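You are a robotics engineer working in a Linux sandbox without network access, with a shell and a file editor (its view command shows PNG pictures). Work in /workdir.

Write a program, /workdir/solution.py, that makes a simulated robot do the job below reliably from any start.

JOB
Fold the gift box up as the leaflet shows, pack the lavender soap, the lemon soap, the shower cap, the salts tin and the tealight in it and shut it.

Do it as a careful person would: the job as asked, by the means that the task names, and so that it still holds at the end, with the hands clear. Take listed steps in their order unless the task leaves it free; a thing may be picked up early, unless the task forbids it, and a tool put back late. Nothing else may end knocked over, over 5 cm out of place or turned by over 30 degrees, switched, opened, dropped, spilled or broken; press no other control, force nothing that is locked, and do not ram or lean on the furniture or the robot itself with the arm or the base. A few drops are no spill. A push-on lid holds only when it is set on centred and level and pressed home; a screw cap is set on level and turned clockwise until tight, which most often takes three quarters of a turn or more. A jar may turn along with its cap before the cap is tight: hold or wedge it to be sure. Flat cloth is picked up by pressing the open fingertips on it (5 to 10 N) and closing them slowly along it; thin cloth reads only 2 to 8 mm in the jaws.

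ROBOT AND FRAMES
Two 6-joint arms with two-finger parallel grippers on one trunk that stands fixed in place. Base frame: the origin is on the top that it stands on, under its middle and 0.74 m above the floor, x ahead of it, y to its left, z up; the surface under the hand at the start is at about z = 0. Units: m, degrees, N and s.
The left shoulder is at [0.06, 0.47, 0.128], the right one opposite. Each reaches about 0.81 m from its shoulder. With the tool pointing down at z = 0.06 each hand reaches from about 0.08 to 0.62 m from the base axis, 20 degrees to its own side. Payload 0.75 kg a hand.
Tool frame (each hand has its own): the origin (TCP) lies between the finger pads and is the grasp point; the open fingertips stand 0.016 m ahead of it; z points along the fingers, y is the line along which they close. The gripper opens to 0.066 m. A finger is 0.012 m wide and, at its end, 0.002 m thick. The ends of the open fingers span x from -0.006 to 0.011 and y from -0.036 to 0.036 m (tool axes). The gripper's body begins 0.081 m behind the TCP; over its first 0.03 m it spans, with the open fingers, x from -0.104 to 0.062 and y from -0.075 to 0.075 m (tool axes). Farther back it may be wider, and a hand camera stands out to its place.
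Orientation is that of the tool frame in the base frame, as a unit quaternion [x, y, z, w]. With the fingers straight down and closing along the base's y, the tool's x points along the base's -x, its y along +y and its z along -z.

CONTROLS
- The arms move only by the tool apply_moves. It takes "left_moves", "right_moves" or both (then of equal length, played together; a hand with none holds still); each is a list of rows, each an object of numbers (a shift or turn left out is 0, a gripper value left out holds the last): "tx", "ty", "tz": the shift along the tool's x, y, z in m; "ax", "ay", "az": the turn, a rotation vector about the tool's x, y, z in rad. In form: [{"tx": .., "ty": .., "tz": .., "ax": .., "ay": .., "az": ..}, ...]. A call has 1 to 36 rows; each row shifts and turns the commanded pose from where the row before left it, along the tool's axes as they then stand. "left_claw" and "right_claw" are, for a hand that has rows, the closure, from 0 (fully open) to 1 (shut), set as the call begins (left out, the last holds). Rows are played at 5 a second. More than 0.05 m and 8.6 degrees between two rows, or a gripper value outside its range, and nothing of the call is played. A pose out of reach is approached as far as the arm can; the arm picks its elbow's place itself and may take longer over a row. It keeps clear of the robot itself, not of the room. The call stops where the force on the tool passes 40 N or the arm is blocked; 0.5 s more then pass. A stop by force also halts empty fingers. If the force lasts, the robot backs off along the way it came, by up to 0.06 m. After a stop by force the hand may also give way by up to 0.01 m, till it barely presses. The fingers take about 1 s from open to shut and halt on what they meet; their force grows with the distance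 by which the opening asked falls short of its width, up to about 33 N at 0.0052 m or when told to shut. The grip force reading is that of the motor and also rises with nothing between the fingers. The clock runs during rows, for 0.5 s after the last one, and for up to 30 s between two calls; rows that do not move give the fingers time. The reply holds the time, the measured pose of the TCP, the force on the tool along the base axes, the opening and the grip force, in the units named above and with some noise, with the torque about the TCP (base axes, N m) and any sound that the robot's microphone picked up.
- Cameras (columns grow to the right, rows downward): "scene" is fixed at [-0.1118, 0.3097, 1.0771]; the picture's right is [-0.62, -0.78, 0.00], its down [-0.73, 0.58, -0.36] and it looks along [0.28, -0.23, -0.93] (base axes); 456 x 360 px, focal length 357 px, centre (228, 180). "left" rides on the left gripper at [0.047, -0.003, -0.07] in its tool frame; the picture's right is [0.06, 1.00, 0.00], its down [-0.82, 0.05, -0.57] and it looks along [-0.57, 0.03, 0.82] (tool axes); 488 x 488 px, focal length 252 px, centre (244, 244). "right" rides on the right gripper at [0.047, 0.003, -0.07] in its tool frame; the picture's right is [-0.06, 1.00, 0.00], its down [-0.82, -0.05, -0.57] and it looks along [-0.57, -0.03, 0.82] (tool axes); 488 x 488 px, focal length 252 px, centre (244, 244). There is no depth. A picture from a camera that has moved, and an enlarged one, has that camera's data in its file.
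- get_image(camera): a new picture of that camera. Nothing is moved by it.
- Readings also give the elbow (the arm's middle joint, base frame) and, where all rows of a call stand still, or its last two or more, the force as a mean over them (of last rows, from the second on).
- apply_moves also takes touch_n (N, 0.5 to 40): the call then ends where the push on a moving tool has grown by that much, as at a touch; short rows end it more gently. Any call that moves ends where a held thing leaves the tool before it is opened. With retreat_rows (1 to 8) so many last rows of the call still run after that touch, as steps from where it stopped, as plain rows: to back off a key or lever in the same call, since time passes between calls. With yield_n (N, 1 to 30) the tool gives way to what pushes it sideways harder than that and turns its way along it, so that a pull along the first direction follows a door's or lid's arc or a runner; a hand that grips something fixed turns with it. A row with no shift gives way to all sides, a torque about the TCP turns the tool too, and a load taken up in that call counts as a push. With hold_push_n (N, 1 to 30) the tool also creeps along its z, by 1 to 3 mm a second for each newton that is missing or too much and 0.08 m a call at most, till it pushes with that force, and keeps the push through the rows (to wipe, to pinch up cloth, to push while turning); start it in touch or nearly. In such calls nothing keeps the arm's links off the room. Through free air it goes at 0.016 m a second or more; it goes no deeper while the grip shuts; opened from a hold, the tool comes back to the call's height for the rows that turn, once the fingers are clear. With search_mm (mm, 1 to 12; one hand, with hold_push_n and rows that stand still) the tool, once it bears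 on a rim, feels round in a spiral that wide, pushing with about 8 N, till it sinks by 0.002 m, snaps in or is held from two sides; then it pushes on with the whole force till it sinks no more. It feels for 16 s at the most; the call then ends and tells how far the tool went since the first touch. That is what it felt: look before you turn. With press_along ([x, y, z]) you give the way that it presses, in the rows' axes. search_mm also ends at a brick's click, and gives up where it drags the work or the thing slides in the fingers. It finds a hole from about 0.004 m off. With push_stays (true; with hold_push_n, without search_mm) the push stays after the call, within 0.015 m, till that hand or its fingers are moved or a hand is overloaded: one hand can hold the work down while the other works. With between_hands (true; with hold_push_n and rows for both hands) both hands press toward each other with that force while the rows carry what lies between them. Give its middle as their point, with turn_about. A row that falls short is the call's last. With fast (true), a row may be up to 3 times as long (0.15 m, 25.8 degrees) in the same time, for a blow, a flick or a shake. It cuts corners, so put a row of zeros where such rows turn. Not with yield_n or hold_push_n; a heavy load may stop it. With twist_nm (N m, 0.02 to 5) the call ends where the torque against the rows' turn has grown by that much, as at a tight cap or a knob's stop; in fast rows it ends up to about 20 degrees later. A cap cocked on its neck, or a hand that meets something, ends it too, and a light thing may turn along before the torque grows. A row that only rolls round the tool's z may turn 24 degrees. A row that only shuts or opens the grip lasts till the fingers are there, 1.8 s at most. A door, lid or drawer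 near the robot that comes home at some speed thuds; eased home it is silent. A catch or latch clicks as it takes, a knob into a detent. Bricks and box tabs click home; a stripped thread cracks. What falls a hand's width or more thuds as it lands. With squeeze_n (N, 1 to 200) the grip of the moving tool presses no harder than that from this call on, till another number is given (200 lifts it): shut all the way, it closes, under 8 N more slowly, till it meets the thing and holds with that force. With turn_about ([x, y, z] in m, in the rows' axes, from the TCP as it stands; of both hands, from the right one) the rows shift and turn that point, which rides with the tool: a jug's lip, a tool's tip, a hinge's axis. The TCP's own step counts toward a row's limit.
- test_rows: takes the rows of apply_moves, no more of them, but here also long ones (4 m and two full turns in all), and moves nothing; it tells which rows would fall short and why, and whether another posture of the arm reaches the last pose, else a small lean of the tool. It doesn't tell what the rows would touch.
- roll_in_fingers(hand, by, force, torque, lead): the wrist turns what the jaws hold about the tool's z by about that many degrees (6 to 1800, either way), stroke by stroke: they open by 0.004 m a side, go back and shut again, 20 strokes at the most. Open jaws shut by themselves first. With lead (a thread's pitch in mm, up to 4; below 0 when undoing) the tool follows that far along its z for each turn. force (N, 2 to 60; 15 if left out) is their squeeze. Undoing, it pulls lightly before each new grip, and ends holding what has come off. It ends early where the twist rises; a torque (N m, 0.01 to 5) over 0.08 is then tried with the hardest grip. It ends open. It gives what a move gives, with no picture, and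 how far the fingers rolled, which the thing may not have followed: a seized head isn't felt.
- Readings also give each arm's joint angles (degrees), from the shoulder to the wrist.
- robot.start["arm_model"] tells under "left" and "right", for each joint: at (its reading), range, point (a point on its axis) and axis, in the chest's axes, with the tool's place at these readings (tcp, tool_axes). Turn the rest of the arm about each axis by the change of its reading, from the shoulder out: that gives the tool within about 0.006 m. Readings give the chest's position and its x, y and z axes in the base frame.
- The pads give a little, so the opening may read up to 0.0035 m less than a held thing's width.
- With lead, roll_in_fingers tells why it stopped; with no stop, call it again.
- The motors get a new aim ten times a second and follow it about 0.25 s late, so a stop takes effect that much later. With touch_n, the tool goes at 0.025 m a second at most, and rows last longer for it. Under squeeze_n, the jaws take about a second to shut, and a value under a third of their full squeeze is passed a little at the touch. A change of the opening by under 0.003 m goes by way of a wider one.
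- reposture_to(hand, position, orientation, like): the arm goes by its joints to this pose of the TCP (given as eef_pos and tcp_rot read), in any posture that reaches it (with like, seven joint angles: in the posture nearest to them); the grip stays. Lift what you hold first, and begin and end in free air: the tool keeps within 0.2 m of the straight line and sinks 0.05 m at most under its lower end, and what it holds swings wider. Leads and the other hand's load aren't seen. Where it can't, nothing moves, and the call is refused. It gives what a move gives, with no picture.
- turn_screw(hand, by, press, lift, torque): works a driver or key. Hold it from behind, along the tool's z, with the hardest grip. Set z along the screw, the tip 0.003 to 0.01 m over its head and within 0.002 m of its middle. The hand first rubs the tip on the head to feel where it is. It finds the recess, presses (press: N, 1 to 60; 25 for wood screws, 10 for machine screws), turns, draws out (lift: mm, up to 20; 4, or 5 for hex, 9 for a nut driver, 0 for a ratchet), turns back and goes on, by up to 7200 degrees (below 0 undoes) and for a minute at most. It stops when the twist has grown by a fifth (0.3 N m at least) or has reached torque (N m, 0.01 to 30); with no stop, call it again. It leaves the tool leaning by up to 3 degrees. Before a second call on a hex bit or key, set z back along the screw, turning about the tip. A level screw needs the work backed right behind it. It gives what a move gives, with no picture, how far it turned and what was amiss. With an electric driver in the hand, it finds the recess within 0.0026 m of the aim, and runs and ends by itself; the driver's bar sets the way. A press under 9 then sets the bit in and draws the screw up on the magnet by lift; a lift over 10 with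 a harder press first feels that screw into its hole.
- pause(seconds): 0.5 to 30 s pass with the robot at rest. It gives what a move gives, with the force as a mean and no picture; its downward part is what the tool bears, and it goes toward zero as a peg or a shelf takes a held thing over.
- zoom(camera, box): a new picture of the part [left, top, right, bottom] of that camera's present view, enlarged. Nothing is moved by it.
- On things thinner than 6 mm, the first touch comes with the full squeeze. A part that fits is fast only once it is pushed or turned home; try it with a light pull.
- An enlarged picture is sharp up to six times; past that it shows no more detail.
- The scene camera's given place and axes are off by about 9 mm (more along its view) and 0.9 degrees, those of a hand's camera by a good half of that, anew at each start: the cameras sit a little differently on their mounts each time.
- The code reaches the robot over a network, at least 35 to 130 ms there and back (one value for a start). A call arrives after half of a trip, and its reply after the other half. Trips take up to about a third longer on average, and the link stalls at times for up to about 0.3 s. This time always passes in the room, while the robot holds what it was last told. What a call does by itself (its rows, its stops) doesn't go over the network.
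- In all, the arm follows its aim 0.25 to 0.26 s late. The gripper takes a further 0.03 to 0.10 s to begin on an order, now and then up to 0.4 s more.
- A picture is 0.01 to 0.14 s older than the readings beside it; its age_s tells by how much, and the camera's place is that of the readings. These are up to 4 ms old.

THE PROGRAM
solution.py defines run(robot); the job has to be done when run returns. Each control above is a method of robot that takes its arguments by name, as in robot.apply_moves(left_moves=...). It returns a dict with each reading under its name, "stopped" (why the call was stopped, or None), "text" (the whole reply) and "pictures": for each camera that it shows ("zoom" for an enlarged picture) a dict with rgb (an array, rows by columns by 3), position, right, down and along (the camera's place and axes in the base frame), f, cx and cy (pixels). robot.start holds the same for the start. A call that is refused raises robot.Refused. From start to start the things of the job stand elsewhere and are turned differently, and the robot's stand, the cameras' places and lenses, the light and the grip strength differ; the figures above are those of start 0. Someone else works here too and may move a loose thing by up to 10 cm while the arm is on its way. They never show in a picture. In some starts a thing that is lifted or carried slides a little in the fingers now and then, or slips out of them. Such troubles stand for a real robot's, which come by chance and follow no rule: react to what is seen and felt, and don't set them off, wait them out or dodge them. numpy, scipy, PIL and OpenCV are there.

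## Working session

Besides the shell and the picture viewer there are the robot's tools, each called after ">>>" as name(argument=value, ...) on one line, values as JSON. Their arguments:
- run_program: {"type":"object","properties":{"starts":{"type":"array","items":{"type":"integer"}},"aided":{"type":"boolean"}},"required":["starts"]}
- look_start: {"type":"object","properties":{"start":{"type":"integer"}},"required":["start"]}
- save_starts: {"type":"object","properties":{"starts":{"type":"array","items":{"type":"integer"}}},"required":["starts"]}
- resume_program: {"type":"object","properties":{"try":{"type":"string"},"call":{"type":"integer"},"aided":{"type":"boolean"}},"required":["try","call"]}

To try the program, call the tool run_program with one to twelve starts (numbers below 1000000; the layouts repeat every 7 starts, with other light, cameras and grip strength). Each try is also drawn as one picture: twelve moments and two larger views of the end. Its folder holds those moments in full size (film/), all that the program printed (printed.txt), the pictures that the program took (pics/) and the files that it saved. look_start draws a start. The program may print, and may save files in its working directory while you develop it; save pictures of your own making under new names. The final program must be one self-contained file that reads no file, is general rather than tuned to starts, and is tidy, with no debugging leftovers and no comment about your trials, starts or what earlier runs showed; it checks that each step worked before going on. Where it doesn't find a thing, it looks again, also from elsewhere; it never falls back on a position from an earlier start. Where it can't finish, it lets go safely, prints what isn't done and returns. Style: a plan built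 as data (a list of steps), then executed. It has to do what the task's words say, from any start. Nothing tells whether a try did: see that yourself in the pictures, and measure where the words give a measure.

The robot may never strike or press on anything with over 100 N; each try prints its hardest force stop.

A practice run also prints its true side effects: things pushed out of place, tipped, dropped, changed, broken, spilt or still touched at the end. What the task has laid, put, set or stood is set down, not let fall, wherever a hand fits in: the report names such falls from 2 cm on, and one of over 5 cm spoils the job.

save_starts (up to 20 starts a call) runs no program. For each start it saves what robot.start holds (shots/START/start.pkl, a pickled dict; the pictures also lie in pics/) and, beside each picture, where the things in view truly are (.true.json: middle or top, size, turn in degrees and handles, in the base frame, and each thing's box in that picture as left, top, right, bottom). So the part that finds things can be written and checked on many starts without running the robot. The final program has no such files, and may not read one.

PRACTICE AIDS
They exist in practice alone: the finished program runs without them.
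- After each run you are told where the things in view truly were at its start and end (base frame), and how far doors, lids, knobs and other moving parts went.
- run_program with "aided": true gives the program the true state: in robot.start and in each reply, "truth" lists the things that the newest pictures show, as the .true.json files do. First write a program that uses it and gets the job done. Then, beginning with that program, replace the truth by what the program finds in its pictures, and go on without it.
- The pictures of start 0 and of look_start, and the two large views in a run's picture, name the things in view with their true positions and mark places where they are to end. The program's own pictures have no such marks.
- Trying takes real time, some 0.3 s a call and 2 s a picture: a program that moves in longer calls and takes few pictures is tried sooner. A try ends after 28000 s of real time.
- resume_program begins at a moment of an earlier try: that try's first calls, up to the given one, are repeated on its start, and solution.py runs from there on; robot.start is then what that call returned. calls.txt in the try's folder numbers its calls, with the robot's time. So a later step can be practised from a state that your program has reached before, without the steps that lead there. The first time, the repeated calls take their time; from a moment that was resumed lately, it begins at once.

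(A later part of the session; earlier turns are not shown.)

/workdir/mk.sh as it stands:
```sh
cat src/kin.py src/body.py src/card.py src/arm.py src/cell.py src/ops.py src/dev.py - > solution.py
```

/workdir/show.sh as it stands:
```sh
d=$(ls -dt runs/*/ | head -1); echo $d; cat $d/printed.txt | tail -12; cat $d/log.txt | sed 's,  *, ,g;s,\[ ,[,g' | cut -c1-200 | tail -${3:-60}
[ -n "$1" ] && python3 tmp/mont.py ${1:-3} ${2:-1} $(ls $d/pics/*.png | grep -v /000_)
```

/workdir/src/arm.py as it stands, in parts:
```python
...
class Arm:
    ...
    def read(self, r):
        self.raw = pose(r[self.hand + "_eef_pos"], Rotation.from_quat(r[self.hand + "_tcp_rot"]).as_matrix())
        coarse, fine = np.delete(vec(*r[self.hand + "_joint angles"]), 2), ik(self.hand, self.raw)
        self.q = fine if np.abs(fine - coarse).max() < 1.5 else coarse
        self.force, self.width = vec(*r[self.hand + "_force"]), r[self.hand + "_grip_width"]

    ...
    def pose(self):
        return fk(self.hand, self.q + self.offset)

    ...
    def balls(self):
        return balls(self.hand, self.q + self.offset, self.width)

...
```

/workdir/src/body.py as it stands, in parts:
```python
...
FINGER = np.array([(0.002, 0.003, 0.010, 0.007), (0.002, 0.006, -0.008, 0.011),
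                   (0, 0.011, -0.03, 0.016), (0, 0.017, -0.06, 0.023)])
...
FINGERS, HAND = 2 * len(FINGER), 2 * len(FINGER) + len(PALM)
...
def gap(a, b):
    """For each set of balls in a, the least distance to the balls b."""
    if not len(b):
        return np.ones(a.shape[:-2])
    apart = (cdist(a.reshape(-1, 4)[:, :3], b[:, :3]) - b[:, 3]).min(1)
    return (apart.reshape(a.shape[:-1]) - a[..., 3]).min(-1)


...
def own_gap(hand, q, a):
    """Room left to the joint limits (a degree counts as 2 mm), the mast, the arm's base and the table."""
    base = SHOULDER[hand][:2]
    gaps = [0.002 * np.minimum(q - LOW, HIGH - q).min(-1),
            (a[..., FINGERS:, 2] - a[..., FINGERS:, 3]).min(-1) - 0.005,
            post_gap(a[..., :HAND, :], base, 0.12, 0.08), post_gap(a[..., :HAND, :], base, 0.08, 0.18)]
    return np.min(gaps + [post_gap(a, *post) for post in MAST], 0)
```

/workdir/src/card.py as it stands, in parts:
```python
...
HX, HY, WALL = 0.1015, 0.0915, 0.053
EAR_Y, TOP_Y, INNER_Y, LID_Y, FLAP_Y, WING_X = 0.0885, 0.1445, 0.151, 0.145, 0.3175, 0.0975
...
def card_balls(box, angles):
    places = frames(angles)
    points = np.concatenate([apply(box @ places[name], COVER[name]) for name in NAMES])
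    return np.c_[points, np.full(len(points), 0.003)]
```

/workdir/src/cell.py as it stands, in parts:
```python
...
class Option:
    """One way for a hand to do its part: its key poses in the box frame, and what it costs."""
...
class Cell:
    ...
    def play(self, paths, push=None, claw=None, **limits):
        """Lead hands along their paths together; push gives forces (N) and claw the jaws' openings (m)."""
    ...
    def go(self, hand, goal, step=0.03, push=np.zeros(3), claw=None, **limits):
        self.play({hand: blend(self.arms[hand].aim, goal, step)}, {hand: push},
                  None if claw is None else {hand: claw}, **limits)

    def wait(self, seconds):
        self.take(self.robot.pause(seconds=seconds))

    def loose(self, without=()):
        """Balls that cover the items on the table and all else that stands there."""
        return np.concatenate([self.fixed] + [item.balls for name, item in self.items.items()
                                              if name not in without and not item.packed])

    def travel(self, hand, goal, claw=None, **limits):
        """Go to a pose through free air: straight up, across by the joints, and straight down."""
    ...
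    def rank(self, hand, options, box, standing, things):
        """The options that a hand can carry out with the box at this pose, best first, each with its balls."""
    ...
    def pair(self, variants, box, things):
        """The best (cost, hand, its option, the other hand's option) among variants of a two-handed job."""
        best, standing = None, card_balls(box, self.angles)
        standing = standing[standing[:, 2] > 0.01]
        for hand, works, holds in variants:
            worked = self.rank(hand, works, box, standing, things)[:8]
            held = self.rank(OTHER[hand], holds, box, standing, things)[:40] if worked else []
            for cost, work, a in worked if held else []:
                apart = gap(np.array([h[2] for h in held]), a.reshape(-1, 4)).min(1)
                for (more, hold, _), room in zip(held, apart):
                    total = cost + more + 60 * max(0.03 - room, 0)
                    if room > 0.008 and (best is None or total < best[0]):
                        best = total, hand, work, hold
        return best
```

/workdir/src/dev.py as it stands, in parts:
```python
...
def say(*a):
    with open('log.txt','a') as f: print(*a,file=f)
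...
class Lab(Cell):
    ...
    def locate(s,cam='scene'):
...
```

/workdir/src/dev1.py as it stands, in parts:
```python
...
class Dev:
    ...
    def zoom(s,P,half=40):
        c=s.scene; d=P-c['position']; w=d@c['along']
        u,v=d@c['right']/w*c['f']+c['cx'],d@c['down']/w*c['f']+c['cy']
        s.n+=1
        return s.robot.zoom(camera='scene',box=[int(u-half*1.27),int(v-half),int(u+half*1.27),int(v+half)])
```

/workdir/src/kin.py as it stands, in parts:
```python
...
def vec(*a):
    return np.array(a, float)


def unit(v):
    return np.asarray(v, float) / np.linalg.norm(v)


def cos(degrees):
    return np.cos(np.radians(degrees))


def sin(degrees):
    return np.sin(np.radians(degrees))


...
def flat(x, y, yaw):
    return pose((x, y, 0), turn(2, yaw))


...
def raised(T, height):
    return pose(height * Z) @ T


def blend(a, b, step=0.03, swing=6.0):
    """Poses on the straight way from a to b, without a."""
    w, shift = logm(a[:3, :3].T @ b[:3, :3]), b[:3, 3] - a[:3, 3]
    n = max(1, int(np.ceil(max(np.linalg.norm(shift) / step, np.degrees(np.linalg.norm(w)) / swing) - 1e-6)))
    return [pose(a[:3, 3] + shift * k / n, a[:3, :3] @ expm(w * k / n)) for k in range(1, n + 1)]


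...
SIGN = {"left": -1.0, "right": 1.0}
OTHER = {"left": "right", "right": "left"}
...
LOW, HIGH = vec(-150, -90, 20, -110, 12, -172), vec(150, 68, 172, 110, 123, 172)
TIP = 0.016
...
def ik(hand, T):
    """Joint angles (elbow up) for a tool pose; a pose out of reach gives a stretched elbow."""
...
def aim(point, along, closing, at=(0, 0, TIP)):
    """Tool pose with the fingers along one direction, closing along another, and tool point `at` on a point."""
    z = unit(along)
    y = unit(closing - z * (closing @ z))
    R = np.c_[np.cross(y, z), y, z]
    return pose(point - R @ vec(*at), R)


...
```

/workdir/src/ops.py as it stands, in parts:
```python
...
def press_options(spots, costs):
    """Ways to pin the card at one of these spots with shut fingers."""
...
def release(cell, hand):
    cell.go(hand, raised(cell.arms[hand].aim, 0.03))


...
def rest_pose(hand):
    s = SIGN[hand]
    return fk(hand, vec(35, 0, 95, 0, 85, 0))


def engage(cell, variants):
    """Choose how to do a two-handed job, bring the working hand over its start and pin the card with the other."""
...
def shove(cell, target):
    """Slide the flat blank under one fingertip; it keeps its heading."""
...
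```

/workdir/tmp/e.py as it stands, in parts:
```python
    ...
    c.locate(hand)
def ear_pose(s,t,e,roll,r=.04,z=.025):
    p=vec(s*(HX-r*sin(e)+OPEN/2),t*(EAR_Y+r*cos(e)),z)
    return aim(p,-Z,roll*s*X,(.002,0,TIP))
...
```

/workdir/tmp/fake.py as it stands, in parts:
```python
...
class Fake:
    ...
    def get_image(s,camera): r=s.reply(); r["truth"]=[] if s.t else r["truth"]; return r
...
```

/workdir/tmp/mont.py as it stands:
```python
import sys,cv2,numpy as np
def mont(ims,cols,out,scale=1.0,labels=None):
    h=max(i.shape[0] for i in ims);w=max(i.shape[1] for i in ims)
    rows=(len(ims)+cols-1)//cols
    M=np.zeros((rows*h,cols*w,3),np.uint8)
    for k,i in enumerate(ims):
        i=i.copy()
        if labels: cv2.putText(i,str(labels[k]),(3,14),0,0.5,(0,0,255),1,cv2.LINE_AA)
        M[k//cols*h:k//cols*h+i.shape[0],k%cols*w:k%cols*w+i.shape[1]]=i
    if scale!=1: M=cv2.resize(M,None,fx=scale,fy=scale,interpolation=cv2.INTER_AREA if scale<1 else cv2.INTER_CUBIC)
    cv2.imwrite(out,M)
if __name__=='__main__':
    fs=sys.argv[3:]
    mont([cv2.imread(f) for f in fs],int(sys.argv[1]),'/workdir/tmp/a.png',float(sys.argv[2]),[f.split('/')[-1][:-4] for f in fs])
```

```bash
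cd /workdir; sh show.sh 4 0.6 90
```

```text
runs/023_start4/
===== side+
engage right 1.1 [0.135 0.002 0.0188] [-0.0763 0.0063 0.0174] [0.3954 -0.3954 -0.829 ]
7 r t11 err [-0.5 0.5 5.1] F [-3. -4. -1.] w 65.9 
8 l t18 err [4.3 5. -4.3] F [-0. 6. -1.] w 0.0 
9 l t19 err [3.3 3.8 1.3] F [-1. 4. 25.] w 0.0 
10 r t21 err [-0.4 -2.1 -0.1] F [-2. -4. 8.] w 64.9 
11 r t22 err [1. -1.1 -0.1] F [14. 3. 1.] w 65.8 
11 l t22 err [3.5 2.6 1.7] F [-6. 5. 20.] w 0.0 
12 r t24 err [-11.8 2. -3.4] F [2. 3. -1.] w 65.8 
 * 13 right [0.244 -0.179] -8.0 0 {'side+': 6.2}
14 r t26 err [3.3 1.2 1.1] F [1. 1. 1.] w 65.8 
14 l t26 err [3. 2.2 1.2] F [-0. 2. 24.] w 0.0 
15 r t27 err [0.6 -2.2 -0.1] F [-1. -3. 10.] w 65.2 
16 r t29 err [-0.5 -1.7 0. ] F [14. 1. -0.] w 66.2 
16 l t29 err [2.3 1.4 1.3] F [-6. 6. 19.] w 0.0 
17 r t31 err [-2.6 -1.9 -1.7] F [9. 2. 1.] w 66.2 
 * 18 right [0.243 -0.18 ] -8.0 0 {'side+': 45.1}
19 r t34 err [3.3 -1.2 1.8] F [3. 1. 8.] w 66.2 
19 l t34 err [2. 1.3 1.3] F [2. -1. 17.] w 0.0 
 * 20 right [0.243 -0.18 ] -8.0 0 {'side+': 137.5, 'back ear+': -5.5, 'front ear+': -5.5}
22 r t45 err [0.7 1.5 -1.9] F [0. 1. -1.] w 66.2 
 * 23 right [0.243 -0.18 ] -8.0 0 {'side+': 81.5, 'back ear+': -0.7, 'front ear+': -0.7}
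===== side-
engage right 1.34 [-0.135 0.032 0.0188] [0.07 0.0589 0.0174] [-0. -0.5592 -0.829 ]
24 l t47 err [-0.5 1.2 -3.4] F [-0. -0. -1.] w 0.0 
25 r t50 err [1.6 3.1 -2.1] F [2. 2. 1.] w 66.2 
26 l t55 err [1. -1.5 4.8] F [-1. 1. 1.] w 0.0 
27 r t58 err [1.5 -4.6 -2.3] F [-1. -2. 1.] w 66.2 
28 l t59 err [0.1 2.1 1.7] F [1. -2. 24.] w 0.0 
29 r t61 err [0.7 -2.5 -0.4] F [-1. -4. 12.] w 66.0 
30 r t62 err [-1.3 -1.9 -0.3] F [-14. -3. 7.] w 65.8 
30 l t62 err [0.3 2.2 1.8] F [3. 3. 16.] w 0.0 
31 r t64 err [11.4 -0.3 -1.2] F [0. 3. -1.] w 65.7 
 * 32 right [0.243 -0.176] -8.5 0 {'side-': 6.9}
33 r t66 err [2.1 -0.6 -1.4] F [-0. -2. 1.] w 65.7 
33 l t66 err [1. 2.2 1.6] F [-0. 4. 23.] w 0.0 
34 r t67 err [1.8 -3.4 -0.6] F [-1. -7. 15.] w 65.8 
35 r t69 err [1.4 -2.5 -0.1] F [-13. -3. 6.] w 65.9 
35 l t69 err [1. 1.6 1.6] F [6. 2. 22.] w 0.0 
36 r t71 err [2.8 -2.3 -2.6] F [-8. -6. -1.] w 65.9 
 * 37 right [0.243 -0.176] -8.7 0 {'side-': 45.1}
38 r t74 err [-3.8 0.1 -0.5] F [-6. -3. 4.] w 65.9 
38 l t74 err [1.5 1.5 1.6] F [1. 2. 22.] w 0.0 
 * 39 right [0.243 -0.176] -8.7 0 {'side-': 137.1, 'back ear-': -4.9, 'front ear-': -4.9}
41 r t85 err [-0.6 -0.3 -2.1] F [-1. 0. -0.] w 65.9 
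 * 42 right [0.244 -0.176] -8.7 0 {'side-': 81.3, 'back ear-': -0.7, 'front ear-': -0.7}
===== ear 1 -1
engage right 1.1 [0.1574 -0.1193 0.041 ] [-0.06 0.0249 0.021 ] [-0. -0.309 -0.9511]
43 l t86 err [-0.4 -1.4 -3.4] F [0. 1. -2.] w 0.0 
44 r t90 err [0.7 0.8 0.7] F [1. -0. 0.] w 65.9 
45 l t93 err [-0.3 -0.6 6.2] F [-1. 1. 1.] w 0.0 
46 l t95 err [-1. 2.4 2. ] F [-2. 1. 29.] w 0.0 
47 r t98 err [6.5 -2. 2.7] F [3. -4. 2.] w 64.9 
 * 48 right [0.241 -0.174] -9.1 0 {'front ear+': -5.1, 'side+': 136.6, 'inner': 1.1}
49 r t100 err [2.4 1.4 1.7] F [3. 0. 3.] w 25.1 
 * 50 right [0.241 -0.174] -9.1 0 {'front ear+': -1.0, 'side+': 111.5}
52 r t109 err [0.8 -1. 0.5] F [0. -1. -1.] w 65.7 
 * 53 right [0.239 -0.175] -9.9 0 {'side+': 81.5, 'front': 0.4}
===== ear -1 -1
engage right 1.13 [-0.1574 -0.1193 0.041 ] [0.06 0.0289 0.0213] [-0. -0.5592 -0.829 ]
54 l t111 err [-0.7 0.8 -5.8] F [3. -6. -0.] w 0.0 
55 r t115 err [-0.1 -0.4 -3.6] F [-0. 0. 2.] w 65.7 
56 l t117 err [1.1 -0.2 0.2] F [-3. 3. 1.] w 0.0 
57 l t118 err [0.2 1.8 2.4] F [-1. 3. 22.] w 0.0 
58 r t122 err [-0.2 -1.7 1. ] F [-3. -4. 2.] w 64.9 
 * 59 right [0.259 -0.167] -10.3 0 {'side-': 127.3, 'front': 0.9}
60 r t124 err [0.7 -0.3 0.3] F [-0. 1. -1.] w 26.1 
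 * 61 right [0.259 -0.167] -10.3 0 {'side-': 101.5}
63 r t133 err [0.5 -0.5 -1.1] F [-1. 1. -2.] w 65.3 
 * 64 right [0.259 -0.168] -9.9 0 {'side-': 81.3}
```

```bash
cd /workdir
cat tmp/x1.py - > tmp/e.py <<'EOF'
def run(robot):
    c=Lab(robot,('023_start4',42))
    release(c,'left'); c.travel('left',rest_pose('left'))
    cam=robot.start['pictures']['scene'] if 'scene' in robot.start['pictures'] else None
    cam=c.robot.get_image(camera='scene')['pictures']['scene']
    P=vec(.25,0,.3); view=unit(P-vec(*cam['position'])); along=unit(np.cross(view,X)); along*=np.sign(along[1]); side=np.cross(view,along)
    out=[]
    for closing in (side,view):
        T=min((aim(P,along,s*closing) for s in (1,-1)),key=lambda T:abs(ik('right',T)[5]))
        say(ik('right',T))
        c.travel('right',T)
        v=P-.03*along-cam['position']; u=np.array([v@cam['right'],v@cam['down']])/(v@cam['along'])*cam['f']+(cam['cx'],cam['cy'])
        r=c.robot.zoom(camera='scene',box=[int(u[0]-45),int(u[1]-36),int(u[0]+45),int(u[1]+36)])
        out.append((c.arms['right'].pose,r['pictures']['zoom']))
    pickle.dump(out,open('fing.pkl','wb'))
EOF
sh mk.sh < tmp/e.py
```

```text
(no output)
```

>>> resume_program(try="023_start4", call=42, aided=true)

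```text
start 4: the program ran to its end; ended at 99 s after 7 calls; force stops 0; side effects: none; picture: runs/024_start4/film.png
truly, at the start (base frame, m): gift box middle [0.229, -0.203, 0.002], turned -8.0 degrees; lavender soap middle [0.191, 0.353, 0.01], turned 120.0 degrees; gift box inside top [0.229, -0.201, 0.003], turned -8.0 degrees; lemon soap middle [0.132, 0.243, 0.01], turned -162.0 degrees; shower cap middle [0.236, 0.468, 0.009], turned -178.0 degrees; salts tin middle [0.221, 0.24, 0.01], turned 62.0 degrees; tealight middle [0.394, 0.271, 0.009], turned 116.0 degrees; gift box right front ear middle [0.339, -0.337, 0.002], turned to -0.0 degrees (shut 90.0, open 0.0); gift box inner wall middle [0.204, -0.379, 0.002], turned to -0.0 degrees (shut 90.0, open 0.0); gift box wall top middle [0.208, -0.35, 0.002], turned to -0.0 degrees (shut 90.0, open 0.0); gift box front wall middle [0.212, -0.32, 0.002], turned to -0.0 degrees (shut 90.0, open 0.0); gift box right side middle [0.355, -0.221, 0.002], turned to 0.0 degrees (shut 90.0, open 0.0); gift box left front ear middle [0.085, -0.301, 0.002], turned to -0.0 degrees (shut 90.0, open 0.0); gift box right back ear middle [0.372, -0.105, 0.002], turned to 0.0 degrees (shut 90.0, open 0.0)
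truly, at the end (base frame, m): gift box middle [0.242, -0.174, 0.002], turned -8.0 degrees; lavender soap middle [0.191, 0.353, 0.01], turned 120.0 degrees; gift box inside top [0.242, -0.172, 0.003], turned -8.0 degrees; lemon soap middle [0.132, 0.243, 0.01], turned -162.0 degrees; shower cap middle [0.236, 0.468, 0.009], turned -178.0 degrees; salts tin middle [0.221, 0.24, 0.01], turned 62.0 degrees; tealight middle [0.394, 0.271, 0.009], turned 116.0 degrees; gift box lid flap middle [0.292, 0.162, 0.002], turned to 0.0 degrees (shut 90.0, open 0.0); gift box left back ear middle [0.154, -0.042, 0.028], turned to -0.7 degrees (shut 90.0, open 0.0); gift box lid middle [0.276, 0.055, 0.002], turned to -0.0 degrees (shut 90.0, open 0.0); gift box right back ear middle [0.364, -0.073, 0.028], turned to -0.6 degrees (shut 90.0, open 0.0); gift box back wall middle [0.259, -0.057, 0.002], turned to -0.0 degrees (shut 90.0, open 0.0); gift box right lid wing middle [0.393, 0.041, 0.002], turned to 0.0 degrees (shut 90.0, open 0.0); gift box left lid wing middle [0.16, 0.076, 0.002], turned to 0.0 degrees (shut 90.0, open 0.0); gift box left side middle [0.137, -0.158, 0.028], turned to 81.2 degrees (shut 90.0, open 0.0); gift box right side middle [0.346, -0.189, 0.028], turned to 81.7 degrees (shut 90.0, open 0.0)
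truly, parts that move: gift box right front ear turns from 90 (shut) to 0 (open) degrees: -0 at the start, -7.8 to -0 on the way, -0.7 at the end; gift box inner wall turns from 90 (shut) to 0 (open) degrees: -0 at the start, -0 to -0 on the way, -0 at the end; gift box wall top turns from 90 (shut) to 0 (open) degrees: -0 at the start, -0 to -0 on the way, -0 at the end; gift box front wall turns from 90 (shut) to 0 (open) degrees: -0 at the start, -0 to 0.2 on the way, 0.2 at the end; gift box right side turns from 90 (shut) to 0 (open) degrees: 0 at the start, 0 to 138.4 on the way, 81.7 at the end; gift box left front ear turns from 90 (shut) to 0 (open) degrees: -0 at the start, -6.2 to -0 on the way, -0.7 at the end; gift box right back ear turns from 90 (shut) to 0 (open) degrees: 0 at the start, -7.8 to 0.1 on the way, -0.6 at the end; gift box back wall turns from 90 (shut) to 0 (open) degrees: -0 at the start, -0 to 0.2 on the way, -0 at the end
```

```bash
cd /workdir; sh show.sh "" 0.6 90; python3 - <<'EOF'
import pickle,glob,cv2,numpy as np,sys
sys.path.insert(0,'tmp'); from mont import mont
d=sorted(glob.glob('runs/*'))[-1]
ims=[]
for k,(T,c) in enumerate(pickle.load(open(d+'/fing.pkl','rb'))):
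    S=4000; a,b=np.meshgrid(np.arange(-.12,.04,1/S),np.arange(-.07,.07,1/S))
    P=T[:3,3]+a[...,None]*T[:3,2]+b[...,None]*T[:3,1-k]-c['position']; w=P@c['along']
    im=cv2.remap(np.ascontiguousarray(c['rgb'][...,::-1]),np.float32(P@c['right']/w*c['f']+c['cx']),np.float32(P@c['down']/w*c['f']+c['cy']),cv2.INTER_LINEAR)
    im=np.uint8(255*(im/255)**.6)
    for x in range(0,640,40):
        for y in range(0,560,40): cv2.circle(im,(x,y),1,(0,0,255),-1)
    ims.append(im)
mont(ims,2,'tmp/a.png')
EOF
```

```text
runs/024_start4/
43 l t86 err [-0.5 -1.5 -3.6] F [3. -4. -1.] w 0.1 
44 l t89 err [-0.2 -4.5 -1.7] F [3. -2. 0.] w 0.1 
[53.2194 -3.134 117.249 116.0212 41.7441 68.4426]
46 r t95 err [3.9 0.9 -4. ] F [2. 2. -1.] w 66.0 
[53.2194 -3.134 117.249 116.0212 41.7441 -21.5574]
48 r t99 err [0.4 0.5 -3.7] F [1. -0. -0.] w 66.0 
```

View /workdir/tmp/a.png

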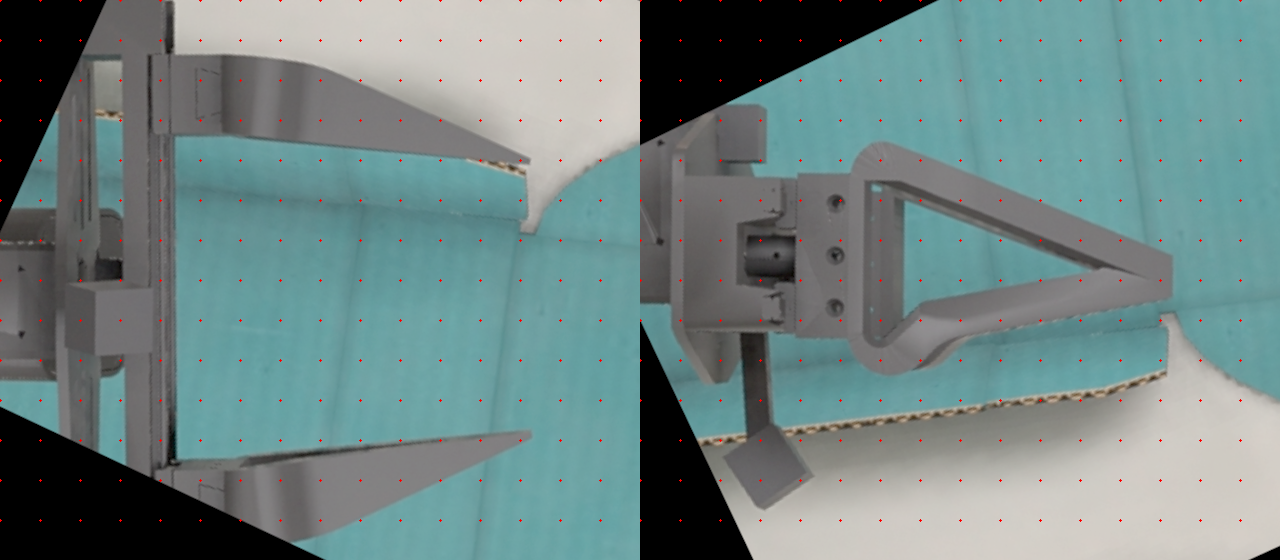

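```bash
cd /workdir
python3 - <<'EOF'
s=open('tmp/x1.py').read()
s=s[:s.index('def ear_pose')]+'''def ear_pose(s,t,e,roll,r=.046,z=.037,side=86):
    d=vec(-s*sin(e),t*cos(e),0)
    p=vec(s*(HX+z/np.tan(np.radians(side))),t*EAR_Y,z)+r*d
    return aim(p,-Z,roll*np.cross(Z,d),(.002,0,TIP))
def ear_variants(s,t):
    works=[Option([ear_pose(s,t,e,roll) for e in (0,40,80,120,165)],.03,roll=roll) for roll in (1,-1)]
    spots=[(-s*x,t*y) for x in (.06,.03) for y in (.07,.03,-.02,-.06)]
    holds=press_options(spots,np.arange(len(spots))*.1)
    return [(h,works,holds) for h in SIGN]
def ear(c,s,t,dwell=8):
    say('===== ear',s,t)
    hand,w=engage(c,ear_variants(s,t)); B=c.box
    c.go(hand,B@ear_pose(s,t,0,w.roll,side=82),.01)
    c.play({hand:[c.arms[hand].aim]*3},None,{hand:0},squeeze_n=200)
    c.play({hand:[B@ear_pose(s,t,e,w.roll) for e in np.linspace(0,80,11)[1:]]})
    c.locate(hand)
    c.play({hand:[B@ear_pose(s,t,e,w.roll) for e in np.linspace(80,165,12)[1:]]})
    c.locate(hand); c.wait(dwell)
    c.play({hand:[B@ear_pose(s,t,e,w.roll) for e in np.linspace(165,92,10)[1:]]})
    c.play({hand:[c.arms[hand].aim]*3+blend(c.arms[hand].aim,raised(c.arms[hand].aim,.04))},None,{hand:.025})
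    c.locate(hand)
'''
open('tmp/x1.py','w').write(s)
EOF
cat tmp/x1.py - > tmp/e.py <<'EOF'
def run(robot):
    c=Lab(robot,('023_start4',42))
    ear(c,1,-1); ear(c,-1,-1)
EOF
sh mk.sh < tmp/e.py
```

```text
(no output)
```

>>> resume_program(try="023_start4", call=42, aided=true)

```text
start 4: the program crashed; ended at 118 s after 14 calls; force stops 0; side effects: welcome is still touched; picture: runs/025_start4/film.png
truly, at the start (base frame, m): gift box middle [0.229, -0.203, 0.002], turned -8.0 degrees; lavender soap middle [0.191, 0.353, 0.01], turned 120.0 degrees; gift box inside top [0.229, -0.201, 0.003], turned -8.0 degrees; lemon soap middle [0.132, 0.243, 0.01], turned -162.0 degrees; shower cap middle [0.236, 0.468, 0.009], turned -178.0 degrees; salts tin middle [0.221, 0.24, 0.01], turned 62.0 degrees; tealight middle [0.394, 0.271, 0.009], turned 116.0 degrees; gift box right front ear middle [0.339, -0.337, 0.002], turned to -0.0 degrees (shut 90.0, open 0.0); gift box inner wall middle [0.204, -0.379, 0.002], turned to -0.0 degrees (shut 90.0, open 0.0); gift box wall top middle [0.208, -0.35, 0.002], turned to -0.0 degrees (shut 90.0, open 0.0); gift box front wall middle [0.212, -0.32, 0.002], turned to -0.0 degrees (shut 90.0, open 0.0); gift box right side middle [0.355, -0.221, 0.002], turned to 0.0 degrees (shut 90.0, open 0.0); gift box left front ear middle [0.085, -0.301, 0.002], turned to -0.0 degrees (shut 90.0, open 0.0); gift box right back ear middle [0.372, -0.105, 0.002], turned to 0.0 degrees (shut 90.0, open 0.0)
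truly, at the end (base frame, m): gift box middle [0.243, -0.176, 0.002], turned -8.0 degrees; lavender soap middle [0.191, 0.353, 0.01], turned 120.0 degrees; gift box inside top [0.243, -0.174, 0.003], turned -8.0 degrees; lemon soap middle [0.132, 0.243, 0.01], turned -162.0 degrees; shower cap middle [0.236, 0.468, 0.009], turned -178.0 degrees; salts tin middle [0.221, 0.24, 0.01], turned 62.0 degrees; tealight middle [0.394, 0.271, 0.009], turned 116.0 degrees; gift box left side middle [0.139, -0.161, 0.028], turned to 81.2 degrees (shut 90.0, open 0.0); gift box right front ear middle [0.306, -0.272, 0.032], turned to 93.4 degrees (shut 90.0, open 0.0); gift box left back ear middle [0.155, -0.044, 0.028], turned to -0.7 degrees (shut 90.0, open 0.0); gift box back wall middle [0.26, -0.059, 0.002], turned to 0.2 degrees (shut 90.0, open 0.0); gift box front wall middle [0.226, -0.293, 0.002], turned to 0.0 degrees (shut 90.0, open 0.0); gift box right side middle [0.347, -0.191, 0.028], turned to 82.0 degrees (shut 90.0, open 0.0); gift box wall top middle [0.222, -0.322, 0.002], turned to -0.0 degrees (shut 90.0, open 0.0); gift box inner wall middle [0.218, -0.352, 0.002], turned to -0.0 degrees (shut 90.0, open 0.0); gift box left front ear middle [0.122, -0.277, 0.028], turned to -0.7 degrees (shut 90.0, open 0.0)
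truly, parts that move: gift box right front ear turns from 90 (shut) to 0 (open) degrees: -0 at the start, -2.6 to 164.5 on the way, 93.4 at the end; gift box inner wall turns from 90 (shut) to 0 (open) degrees: -0 at the start, -0 to -0 on the way, -0 at the end; gift box wall top turns from 90 (shut) to 0 (open) degrees: -0 at the start, -0 to -0 on the way, -0 at the end; gift box front wall turns from 90 (shut) to 0 (open) degrees: -0 at the start, -0 to 0.1 on the way, 0 at the end; gift box right side turns from 90 (shut) to 0 (open) degrees: 0 at the start, 0 to 89.1 on the way, 82 at the end; gift box left front ear turns from 90 (shut) to 0 (open) degrees: -0 at the start, -0.7 to -0 on the way, -0.7 at the end; gift box right back ear turns from 90 (shut) to 0 (open) degrees: 0 at the start, -0.6 to 0 on the way, -0.6 at the end; gift box left side turns from 90 (shut) to 0 (open) degrees: 81.3 at the start, 81.2 to 81.3 on the way, 81.2 at the end
Traceback (most recent call last):
  File "solution.py", line 696, in run
    ear(c,1,-1); ear(c,-1,-1)
                 ~~~^^^^^^^^^
  File "solution.py", line 684, in ear
    hand,w=engage(c,ear_variants(s,t)); B=c.box
           ~~~~~~^^^^^^^^^^^^^^^^^^^^^
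  File "solution.py", line 562, in engage
    raise Trouble("no way to reach")
<run_path>.Trouble: no way to reach
```

```bash
cd /workdir; sh show.sh 3 0.7 90
```

```text
runs/025_start4/
  File "<frozen runpy>", line 88, in _run_code
  File "solution.py", line 696, in run
    ear(c,1,-1); ear(c,-1,-1)
                 ~~~^^^^^^^^^
  File "solution.py", line 684, in ear
    hand,w=engage(c,ear_variants(s,t)); B=c.box
           ~~~~~~^^^^^^^^^^^^^^^^^^^^^
  File "solution.py", line 562, in engage
    raise Trouble("no way to reach")
<run_path>.Trouble: no way to reach
===== ear 1 -1
engage right 1.08 [0.1041 -0.1325 0.053 ] [-0.06 0.0249 0.021 ] [-0. -0.309 -0.9511]
43 l t86 err [0.5 -1.5 -1.3] F [-1. 1. -2.] w 0.2 
44 r t89 err [-0.7 0.3 -1. ] F [-2. -1. 0.] w 30.2 
45 l t93 err [-0.4 -0.9 4.9] F [2. -4. 1.] w 0.2 
46 l t94 err [-0.9 2. 1.9] F [-1. 4. 28.] w 0.2 
47 r t96 err [0.7 0.5 0.6] F [-1. -1. -0.] w 30.2 
48 r t98 err [0.3 0.3 0.5] F [-1. -1. 5.] w 3.0 
49 r t101 err [-3. 1.8 1.6] F [-6. -1. 5.] w 2.1 
 * 50 right [0.243 -0.175] -8.0 0 {'front ear+': 79.8, 'side+': 88.9}
51 r t104 err [-1.5 3.7 1. ] F [-4. -0. 0.] w 2.1 
 * 52 right [0.243 -0.175] -8.0 0 {'front ear+': 164.4, 'side+': 87.4}
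54 r t116 err [-3.1 2.7 1.4] F [-6. -0. 1.] w 1.9 
55 r t118 err [1.1 0.1 1.3] F [-0. 1. -0.] w 25.1 
 * 56 right [0.243 -0.176] -8.0 0 {'front ear+': 93.4, 'side+': 82.0}
===== ear -1 -1
```

```bash
cd /workdir
cat tmp/x1.py - > tmp/e.py <<'EOF'
def reach(c,variants):
    if c.pair(variants,c.box,c.loose()) is None:
        cand=sorted([(dx,dy) for dx in np.arange(-.04,.061,.02) for dy in np.arange(-.14,.15,.02)],key=lambda d:np.hypot(*d))
        for d in cand:
            B=pose((*d,0))@c.box
            if c.pair(variants,B,c.loose()) is not None:
                say('shove',d)
                for a in c.arms.values():
                    if a.push.any(): release(c,a.hand)
                    c.travel(a.hand,rest_pose(a.hand))
                shove(c,pose((*(np.array(d)*1.2),0))@c.box); c.locate(); return
def run(robot):
    c=Lab(robot,('025_start4',56))
    for s,t in ((-1,-1),(1,1),(-1,1)):
        reach(c,ear_variants(s,t)); ear(c,s,t)
EOF
sh mk.sh < tmp/e.py; python3 tmp/fake.py; grep -v "^[0-9]" /tmp/fake/log.txt
```

```text
shove (np.float64(0.019999999999999997), np.float64(0.0))
  * 64 scene [ 0.267 -0.176] -8.0 None {}
===== ear -1 -1
engage right 2.98 [-0.1041 -0.1365  0.053 ] [0.06   0.0689 0.0213] [-0.     -0.5592 -0.829 ]
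  * 71 right [ 0.267 -0.176] -8.0 None {}
  * 73 right [ 0.267 -0.176] -8.0 None {}
  * 77 right [ 0.267 -0.176] -8.0 None {}
===== ear 1 1
engage right 0.98 [0.1041 0.1325 0.053 ] [-0.0649  0.07    0.0201] [ 0.309  -0.     -0.9511]
  * 85 right [ 0.267 -0.176] -8.0 None {}
  * 87 right [ 0.267 -0.176] -8.0 None {}
  * 91 right [ 0.267 -0.176] -8.0 None {}
shove (np.float64(0.0), np.float64(0.020000000000000018))
  * 99 scene [ 0.267 -0.152] -8.0 None {}
===== ear -1 1Traceback (most recent call last):
  File "/workdir/tmp/fake.py", line 27, in <module>
    t=time.time(); f=Fake(int(sys.argv[1]) if len(sys.argv)>1 else 4); G['run'](f); print('ok sim',round(f.t),'cpu',round(time.time()-t,1))
                                                                       ~~~~~~~~^^^
  File "solution.py", line 708, in run
    reach(c,ear_variants(s,t)); ear(c,s,t)
                                ~~~^^^^^^^
  File "solution.py", line 684, in ear
    hand,w=engage(c,ear_variants(s,t)); B=c.box
           ~~~~~~^^^^^^^^^^^^^^^^^^^^^
  File "solution.py", line 562, in engage
    raise Trouble("no way to reach")
Trouble: no way to reach
```

```bash
cd /workdir; cat > tmp/why.py <<'EOF'
def why(c,variants,box=None):
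    box=c.box if box is None else box
    st=card_balls(box,c.angles); st=st[st[:,2]>.01]
    for hand,works,holds in variants:
        for o in works:
            q=ik(hand,box@o.keys); a=balls(hand,q,o.width)
            print(hand,'lim',np.round(np.minimum(q-LOW,HIGH-q).min(0)),'own',own_gap(hand,q,a).min().round(3),'things',gap(a[...,:HAND+2,:],c.loose()).min().round(3),'card',gap(a[...,FINGERS:HAND,:],st).min().round(3),'q6',q[[0,-1],5].round())
        print('  holds',len(c.rank(OTHER[hand],holds,box,st,c.loose())))
EOF
cat tmp/x1.py tmp/why.py - > tmp/e2.py <<'EOF'
def run(robot):
    c=Lab(robot,('025_start4',56))
    why(c,ear_variants(-1,-1)); why(c,ear_variants(-1,1)); why(c,ear_variants(-1,1),flat(.267,-.152,-8))
EOF
sh mk.sh < tmp/e2.py; python3 tmp/fake.py
```

```text
left lim [ 65.  -1.  -9. 110.  23.  22.] own -0.017 things 0.124 card 0.036 q6 [-13. 150.]
left lim [ 65.  -1.  -9. 110.  23.   5.] own -0.017 things 0.125 card 0.032 q6 [167. -30.]
  holds 455
right lim [ 78.  67.  24. 110.  41.   3.] own -0.001 things 0.148 card 0.054 q6 [169.   5.]
right lim [ 78.  68.  24. 110.  41.  -3.] own -0.006 things 0.149 card 0.06 q6 [ -11. -175.]
  holds 55
left lim [ 69.   1.  -9. 110.  21.  11.] own -0.017 things 0.163 card 0.053 q6 [161.  -2.]
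left lim [ 69.   1.  -9. 110.  21.  -6.] own -0.017 things 0.173 card 0.059 q6 [-19. 178.]
  holds 456
right lim [ 73.  43.  59. 110.  46.  15.] own 0.029 things 0.163 card 0.054 q6 [ -5. 157.]
right lim [ 73.  44.  60. 110.  46.  -3.] own -0.007 things 0.173 card 0.06 q6 [175. -22.]
  holds 63
left lim [ 72.  13.  14. 110.  32.  15.] own 0.026 things 0.156 card 0.054 q6 [157.  -5.]
left lim [ 72.  15.  18. 110.  34.  -3.] own -0.006 things 0.166 card 0.06 q6 [-22. 175.]
  holds 462
right lim [ 75.  38.  60. 110.  48.  17.] own 0.034 things 0.156 card 0.054 q6 [ -7. 155.]
right lim [ 75.  39.  62. 110.  48.  -1.] own -0.002 things 0.166 card 0.06 q6 [173. -25.]
  holds 85
ok sim 0 cpu 1.5
```

```bash
cd /workdir; sed -i 's/standing, things)\[:40\] if worked/standing, things)[:400] if worked/' src/cell.py
sed -i 's/    spots=\[(-s\*x,t\*y) for x in (.06,.03) for y in (.07,.03,-.02,-.06)\]/    spots=[(-s*.07,-t*.06),(-s*.07,t*.06),(-s*.07,.17),(-s*.07,.29),(0,.29)]/' tmp/x1.py
cat tmp/x1.py - > tmp/e.py <<'EOF'
def reach(c,variants):
    if c.pair(variants,c.box,c.loose()) is None:
        cand=sorted([(dx,dy) for dx in np.arange(-.04,.061,.02) for dy in np.arange(-.14,.15,.02)],key=lambda d:np.hypot(*d))
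        for d in cand:
            B=pose((*d,0))@c.box
            if c.pair(variants,B,c.loose()) is not None:
                say('shove',d)
                for a in c.arms.values():
                    if a.push.any(): release(c,a.hand)
                    c.travel(a.hand,rest_pose(a.hand))
                shove(c,pose((*(np.array(d)*1.2),0))@c.box); c.locate(); return
def run(robot):
    c=Lab(robot,('025_start4',56))
    for s,t in ((-1,-1),(1,1),(-1,1)):
        reach(c,ear_variants(s,t)); ear(c,s,t)
EOF
sh mk.sh < tmp/e.py; python3 tmp/fake.py; grep -v "^[0-9]" /tmp/fake/log.txt
```

```text
ok sim 114 cpu 3.0
shove (np.float64(0.019999999999999997), np.float64(0.0))
  * 64 scene [ 0.267 -0.176] -8.0 None {}
===== ear -1 -1
engage right 2.31 [-0.1041 -0.1365  0.053 ] [0.07  0.17  0.019] [ 0.  0. -1.]
  * 71 right [ 0.267 -0.176] -8.0 None {}
  * 73 right [ 0.267 -0.176] -8.0 None {}
  * 77 right [ 0.267 -0.176] -8.0 None {}
===== ear 1 1
engage right 1.05 [0.1041 0.1325 0.053 ] [-0.07   0.29   0.019] [ 0.  0. -1.]
  * 85 right [ 0.267 -0.176] -8.0 None {}
  * 87 right [ 0.267 -0.176] -8.0 None {}
  * 91 right [ 0.267 -0.176] -8.0 None {}
===== ear -1 1
engage right 0.76 [-0.1041  0.1365  0.053 ] [0.07  0.29  0.019] [ 0.  0. -1.]
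  * 99 right [ 0.267 -0.176] -8.0 None {}
  * 101 right [ 0.267 -0.176] -8.0 None {}
  * 105 right [ 0.267 -0.176] -8.0 None {}
```

>>> resume_program(try="025_start4", call=56, aided=true)

```text
start 4: the program ran to its end; ended at 231 s after 49 calls; force stops 0; side effects: none; picture: runs/026_start4/film.png
truly, at the start (base frame, m): gift box middle [0.229, -0.203, 0.002], turned -8.0 degrees; lavender soap middle [0.191, 0.353, 0.01], turned 120.0 degrees; gift box inside top [0.229, -0.201, 0.003], turned -8.0 degrees; lemon soap middle [0.132, 0.243, 0.01], turned -162.0 degrees; shower cap middle [0.236, 0.468, 0.009], turned -178.0 degrees; salts tin middle [0.221, 0.24, 0.01], turned 62.0 degrees; tealight middle [0.394, 0.271, 0.009], turned 116.0 degrees; gift box right front ear middle [0.339, -0.337, 0.002], turned to -0.0 degrees (shut 90.0, open 0.0); gift box inner wall middle [0.204, -0.379, 0.002], turned to -0.0 degrees (shut 90.0, open 0.0); gift box wall top middle [0.208, -0.35, 0.002], turned to -0.0 degrees (shut 90.0, open 0.0); gift box front wall middle [0.212, -0.32, 0.002], turned to -0.0 degrees (shut 90.0, open 0.0); gift box right side middle [0.355, -0.221, 0.002], turned to 0.0 degrees (shut 90.0, open 0.0); gift box left front ear middle [0.085, -0.301, 0.002], turned to -0.0 degrees (shut 90.0, open 0.0); gift box right back ear middle [0.372, -0.105, 0.002], turned to 0.0 degrees (shut 90.0, open 0.0)
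truly, at the end (base frame, m): gift box middle [0.266, -0.168, 0.002], turned -6.0 degrees; lavender soap middle [0.191, 0.353, 0.01], turned 120.0 degrees; gift box inside top [0.266, -0.167, 0.003], turned -6.0 degrees; lemon soap middle [0.132, 0.243, 0.01], turned -162.0 degrees; shower cap middle [0.236, 0.468, 0.009], turned -178.0 degrees; salts tin middle [0.221, 0.24, 0.01], turned 62.0 degrees; tealight middle [0.394, 0.271, 0.009], turned 116.0 degrees; gift box right back ear middle [0.351, -0.09, 0.032], turned to 91.6 degrees (shut 90.0, open 0.0); gift box right side middle [0.37, -0.18, 0.028], turned to 82.2 degrees (shut 90.0, open 0.0); gift box back wall middle [0.279, -0.051, 0.002], turned to 0.0 degrees (shut 90.0, open 0.0); gift box right front ear middle [0.332, -0.263, 0.032], turned to 93.4 degrees (shut 90.0, open 0.0); gift box left back ear middle [0.17, -0.04, 0.027], turned to -0.7 degrees (shut 90.0, open 0.0); gift box left side middle [0.157, -0.156, 0.027], turned to 74.0 degrees (shut 90.0, open 0.0); gift box lid middle [0.291, 0.061, 0.002], turned to -0.0 degrees (shut 90.0, open 0.0); gift box right lid wing middle [0.409, 0.052, 0.002], turned to 0.5 degrees (shut 90.0, open 0.0); gift box front wall middle [0.252, -0.286, 0.002], turned to 0.1 degrees (shut 90.0, open 0.0)
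truly, parts that move: gift box right front ear turns from 90 (shut) to 0 (open) degrees: -0 at the start, -2.1 to 164.4 on the way, 93.4 at the end; gift box inner wall turns from 90 (shut) to 0 (open) degrees: -0 at the start, -0 to -0 on the way, -0 at the end; gift box wall top turns from 90 (shut) to 0 (open) degrees: -0 at the start, -0 to -0 on the way, -0 at the end; gift box front wall turns from 90 (shut) to 0 (open) degrees: -0 at the start, -0 to 0.3 on the way, 0.1 at the end; gift box right side turns from 90 (shut) to 0 (open) degrees: 0 at the start, 0 to 89 on the way, 82.2 at the end; gift box left front ear turns from 90 (shut) to 0 (open) degrees: -0 at the start, -0.7 to 163.8 on the way, 91.5 at the end; gift box right back ear turns from 90 (shut) to 0 (open) degrees: 0 at the start, -1.8 to 164.5 on the way, 91.6 at the end; gift box left side turns from 90 (shut) to 0 (open) degrees: 81.3 at the start, 74 to 88.9 on the way, 74 at the end
```

```bash
cd /workdir; sh show.sh 3 0.7 90
```

```text
runs/026_start4/
shove (np.float64(0.019999999999999997), np.float64(0.0))
57 l t120 err [0.1 0. -8.2] F [-1. 1. -2.] w 0.1 
58 l t123 err [2.6 -3.8 1.8] F [3. -2. 1.] w 0.1 
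59 r t126 err [-0.4 0.1 1.1] F [-2. -3. -3.] w 25.2 
60 r t129 err [1.4 -1.1 -0.9] F [0. -1. -1.] w 0.0 
61 r t130 err [-0.7 -2.3 -0.3] F [-2. -4. 18.] w 0.0 
62 r t132 err [0.3 0.6 -0.2] F [-4. -2. 5.] w 0.0 
63 r t133 err [1.7 -0.1 -1.5] F [-0. 0. -2.] w 0.0 
 * 64 scene [0.264 -0.171] -7.4 0 {}
===== ear -1 -1
engage right 1.51 [-0.1041 -0.1365 0.053 ] [0.07 0.17 0.019] [0. 0. -1.]
65 r t140 err [-0.3 -0.4 -1.3] F [0. 1. -1.] w 30.0 
66 l t143 err [-0.8 -2.7 3.2] F [-1. 1. 1.] w 0.1 
67 l t144 err [-2.3 2. 2.2] F [-8. 9. 22.] w 0.1 
68 r t146 err [0.8 -0.6 -1.4] F [0. -0. 2.] w 30.0 
69 r t147 err [2.2 0.7 0.9] F [1. -1. -1.] w 2.3 
70 r t151 err [3.4 0.8 1. ] F [1. -2. -2.] w 2.3 
 * 71 right [0.263 -0.17 ] -7.6 0 {'front ear-': 78.0, 'wing+': 0.4, 'lid': 0.5, 'side-': 88.9}
72 r t154 err [3.1 2.3 1.2] F [3. 1. -3.] w 2.6 
 * 73 right [0.265 -0.172] -6.9 1 {'front ear-': 163.8, 'side-': 85.2, 'back': -4.0, 'lid': 3.5}
75 r t166 err [3. 0.9 0.8] F [4. 4. 0.] w 2.0 
76 r t168 err [-0.4 -0.1 0.4] F [-1. 0. -2.] w 25.1 
 * 77 right [0.264 -0.171] -7.6 0 {'front ear-': 91.5, 'back': -1.1, 'lid': 0.9, 'side-': 81.5}
===== ear 1 1
engage right 0.97 [0.1041 0.1325 0.053 ] [-0.0735 0.0635 0.0188] [0.2185 -0.2185 -0.9511]
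78 l t170 err [0.2 1. -2.2] F [2. -4. -0.] w 0.1 
79 l t172 err [1.2 3.9 -7.1] F [2. -3. -1.] w 0.1 
80 r t176 err [0.4 0.5 4. ] F [-2. -2. -1.] w 30.1 
81 l t177 err [0.8 3.9 1.6] F [-2. 5. 29.] w 0.1 
82 r t179 err [-0.6 1.5 0.9] F [1. 0. 0.] w 30.1 
83 r t181 err [-0.9 1.7 0.9] F [1. 3. 0.] w 2.2 
84 r t184 err [-3.1 2.2 2.2] F [-2. -0. 1.] w 2.1 
 * 85 right [0.264 -0.172] -7.4 0 {'back ear+': 77.0, 'side-': 74.0, 'back': 0.3, 'side+': 88.6, 'lid': -0.3}
86 r t187 err [0.1 -0.9 2.1] F [-3. -6. -0.] w 2.1 
 * 87 right [0.266 -0.171] -6.5 0 {'back ear+': 164.4, 'side+': 87.5}
89 r t199 err [-3. 2.1 2.1] F [-1. -0. -0.] w 1.9 
90 r t201 err [0.4 2.4 2.4] F [2. 2. -0.] w 25.1 
 * 91 right [0.267 -0.171] -6.3 0 {'back ear+': 91.6, 'side+': 82.2}
===== ear -1 1
engage right 0.78 [-0.1041 0.1365 0.053 ] [0.07 0.29 0.019] [0. 0. -1.]
92 l t203 err [-0.1 0.4 -3.8] F [1. -4. -1.] w 0.1 
93 l t205 err [-141.2 -220.8 200.5] F [-1. 2. -0.] w 0.1 
94 r t209 err [163.7 -48.1 24. ] F [2. 4. 0.] w 29.7 
95 l t209 err [-141.7 -220.7 216.3] F [-2. 1. 1.] w 0.1 
96 r t210 err [166.2 -48.2 44. ] F [1. 3. -0.] w 29.7 
97 r t212 err [165.5 -49. 43.4] F [-1. 1. -1.] w 0.1 
98 r t215 err [79.3 -59.7 53.2] F [2. 4. 0.] w 0.1 
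 * 99 right [0.266 -0.168] -6.3 0 {}
100 r t217 err [102.8 -5.5 51.3] F [2. 3. -1.] w 0.1 
 * 101 right [0.266 -0.168] -6.3 0 {}
103 r t229 err [113.9 -21.3 58.9] F [-1. -2. 1.] w 0.1 
104 r t231 err [112.3 -18.4 56.7] F [1. 2. -2.] w 25.0 
 * 105 right [0.266 -0.168] -6.3 0 {}
```

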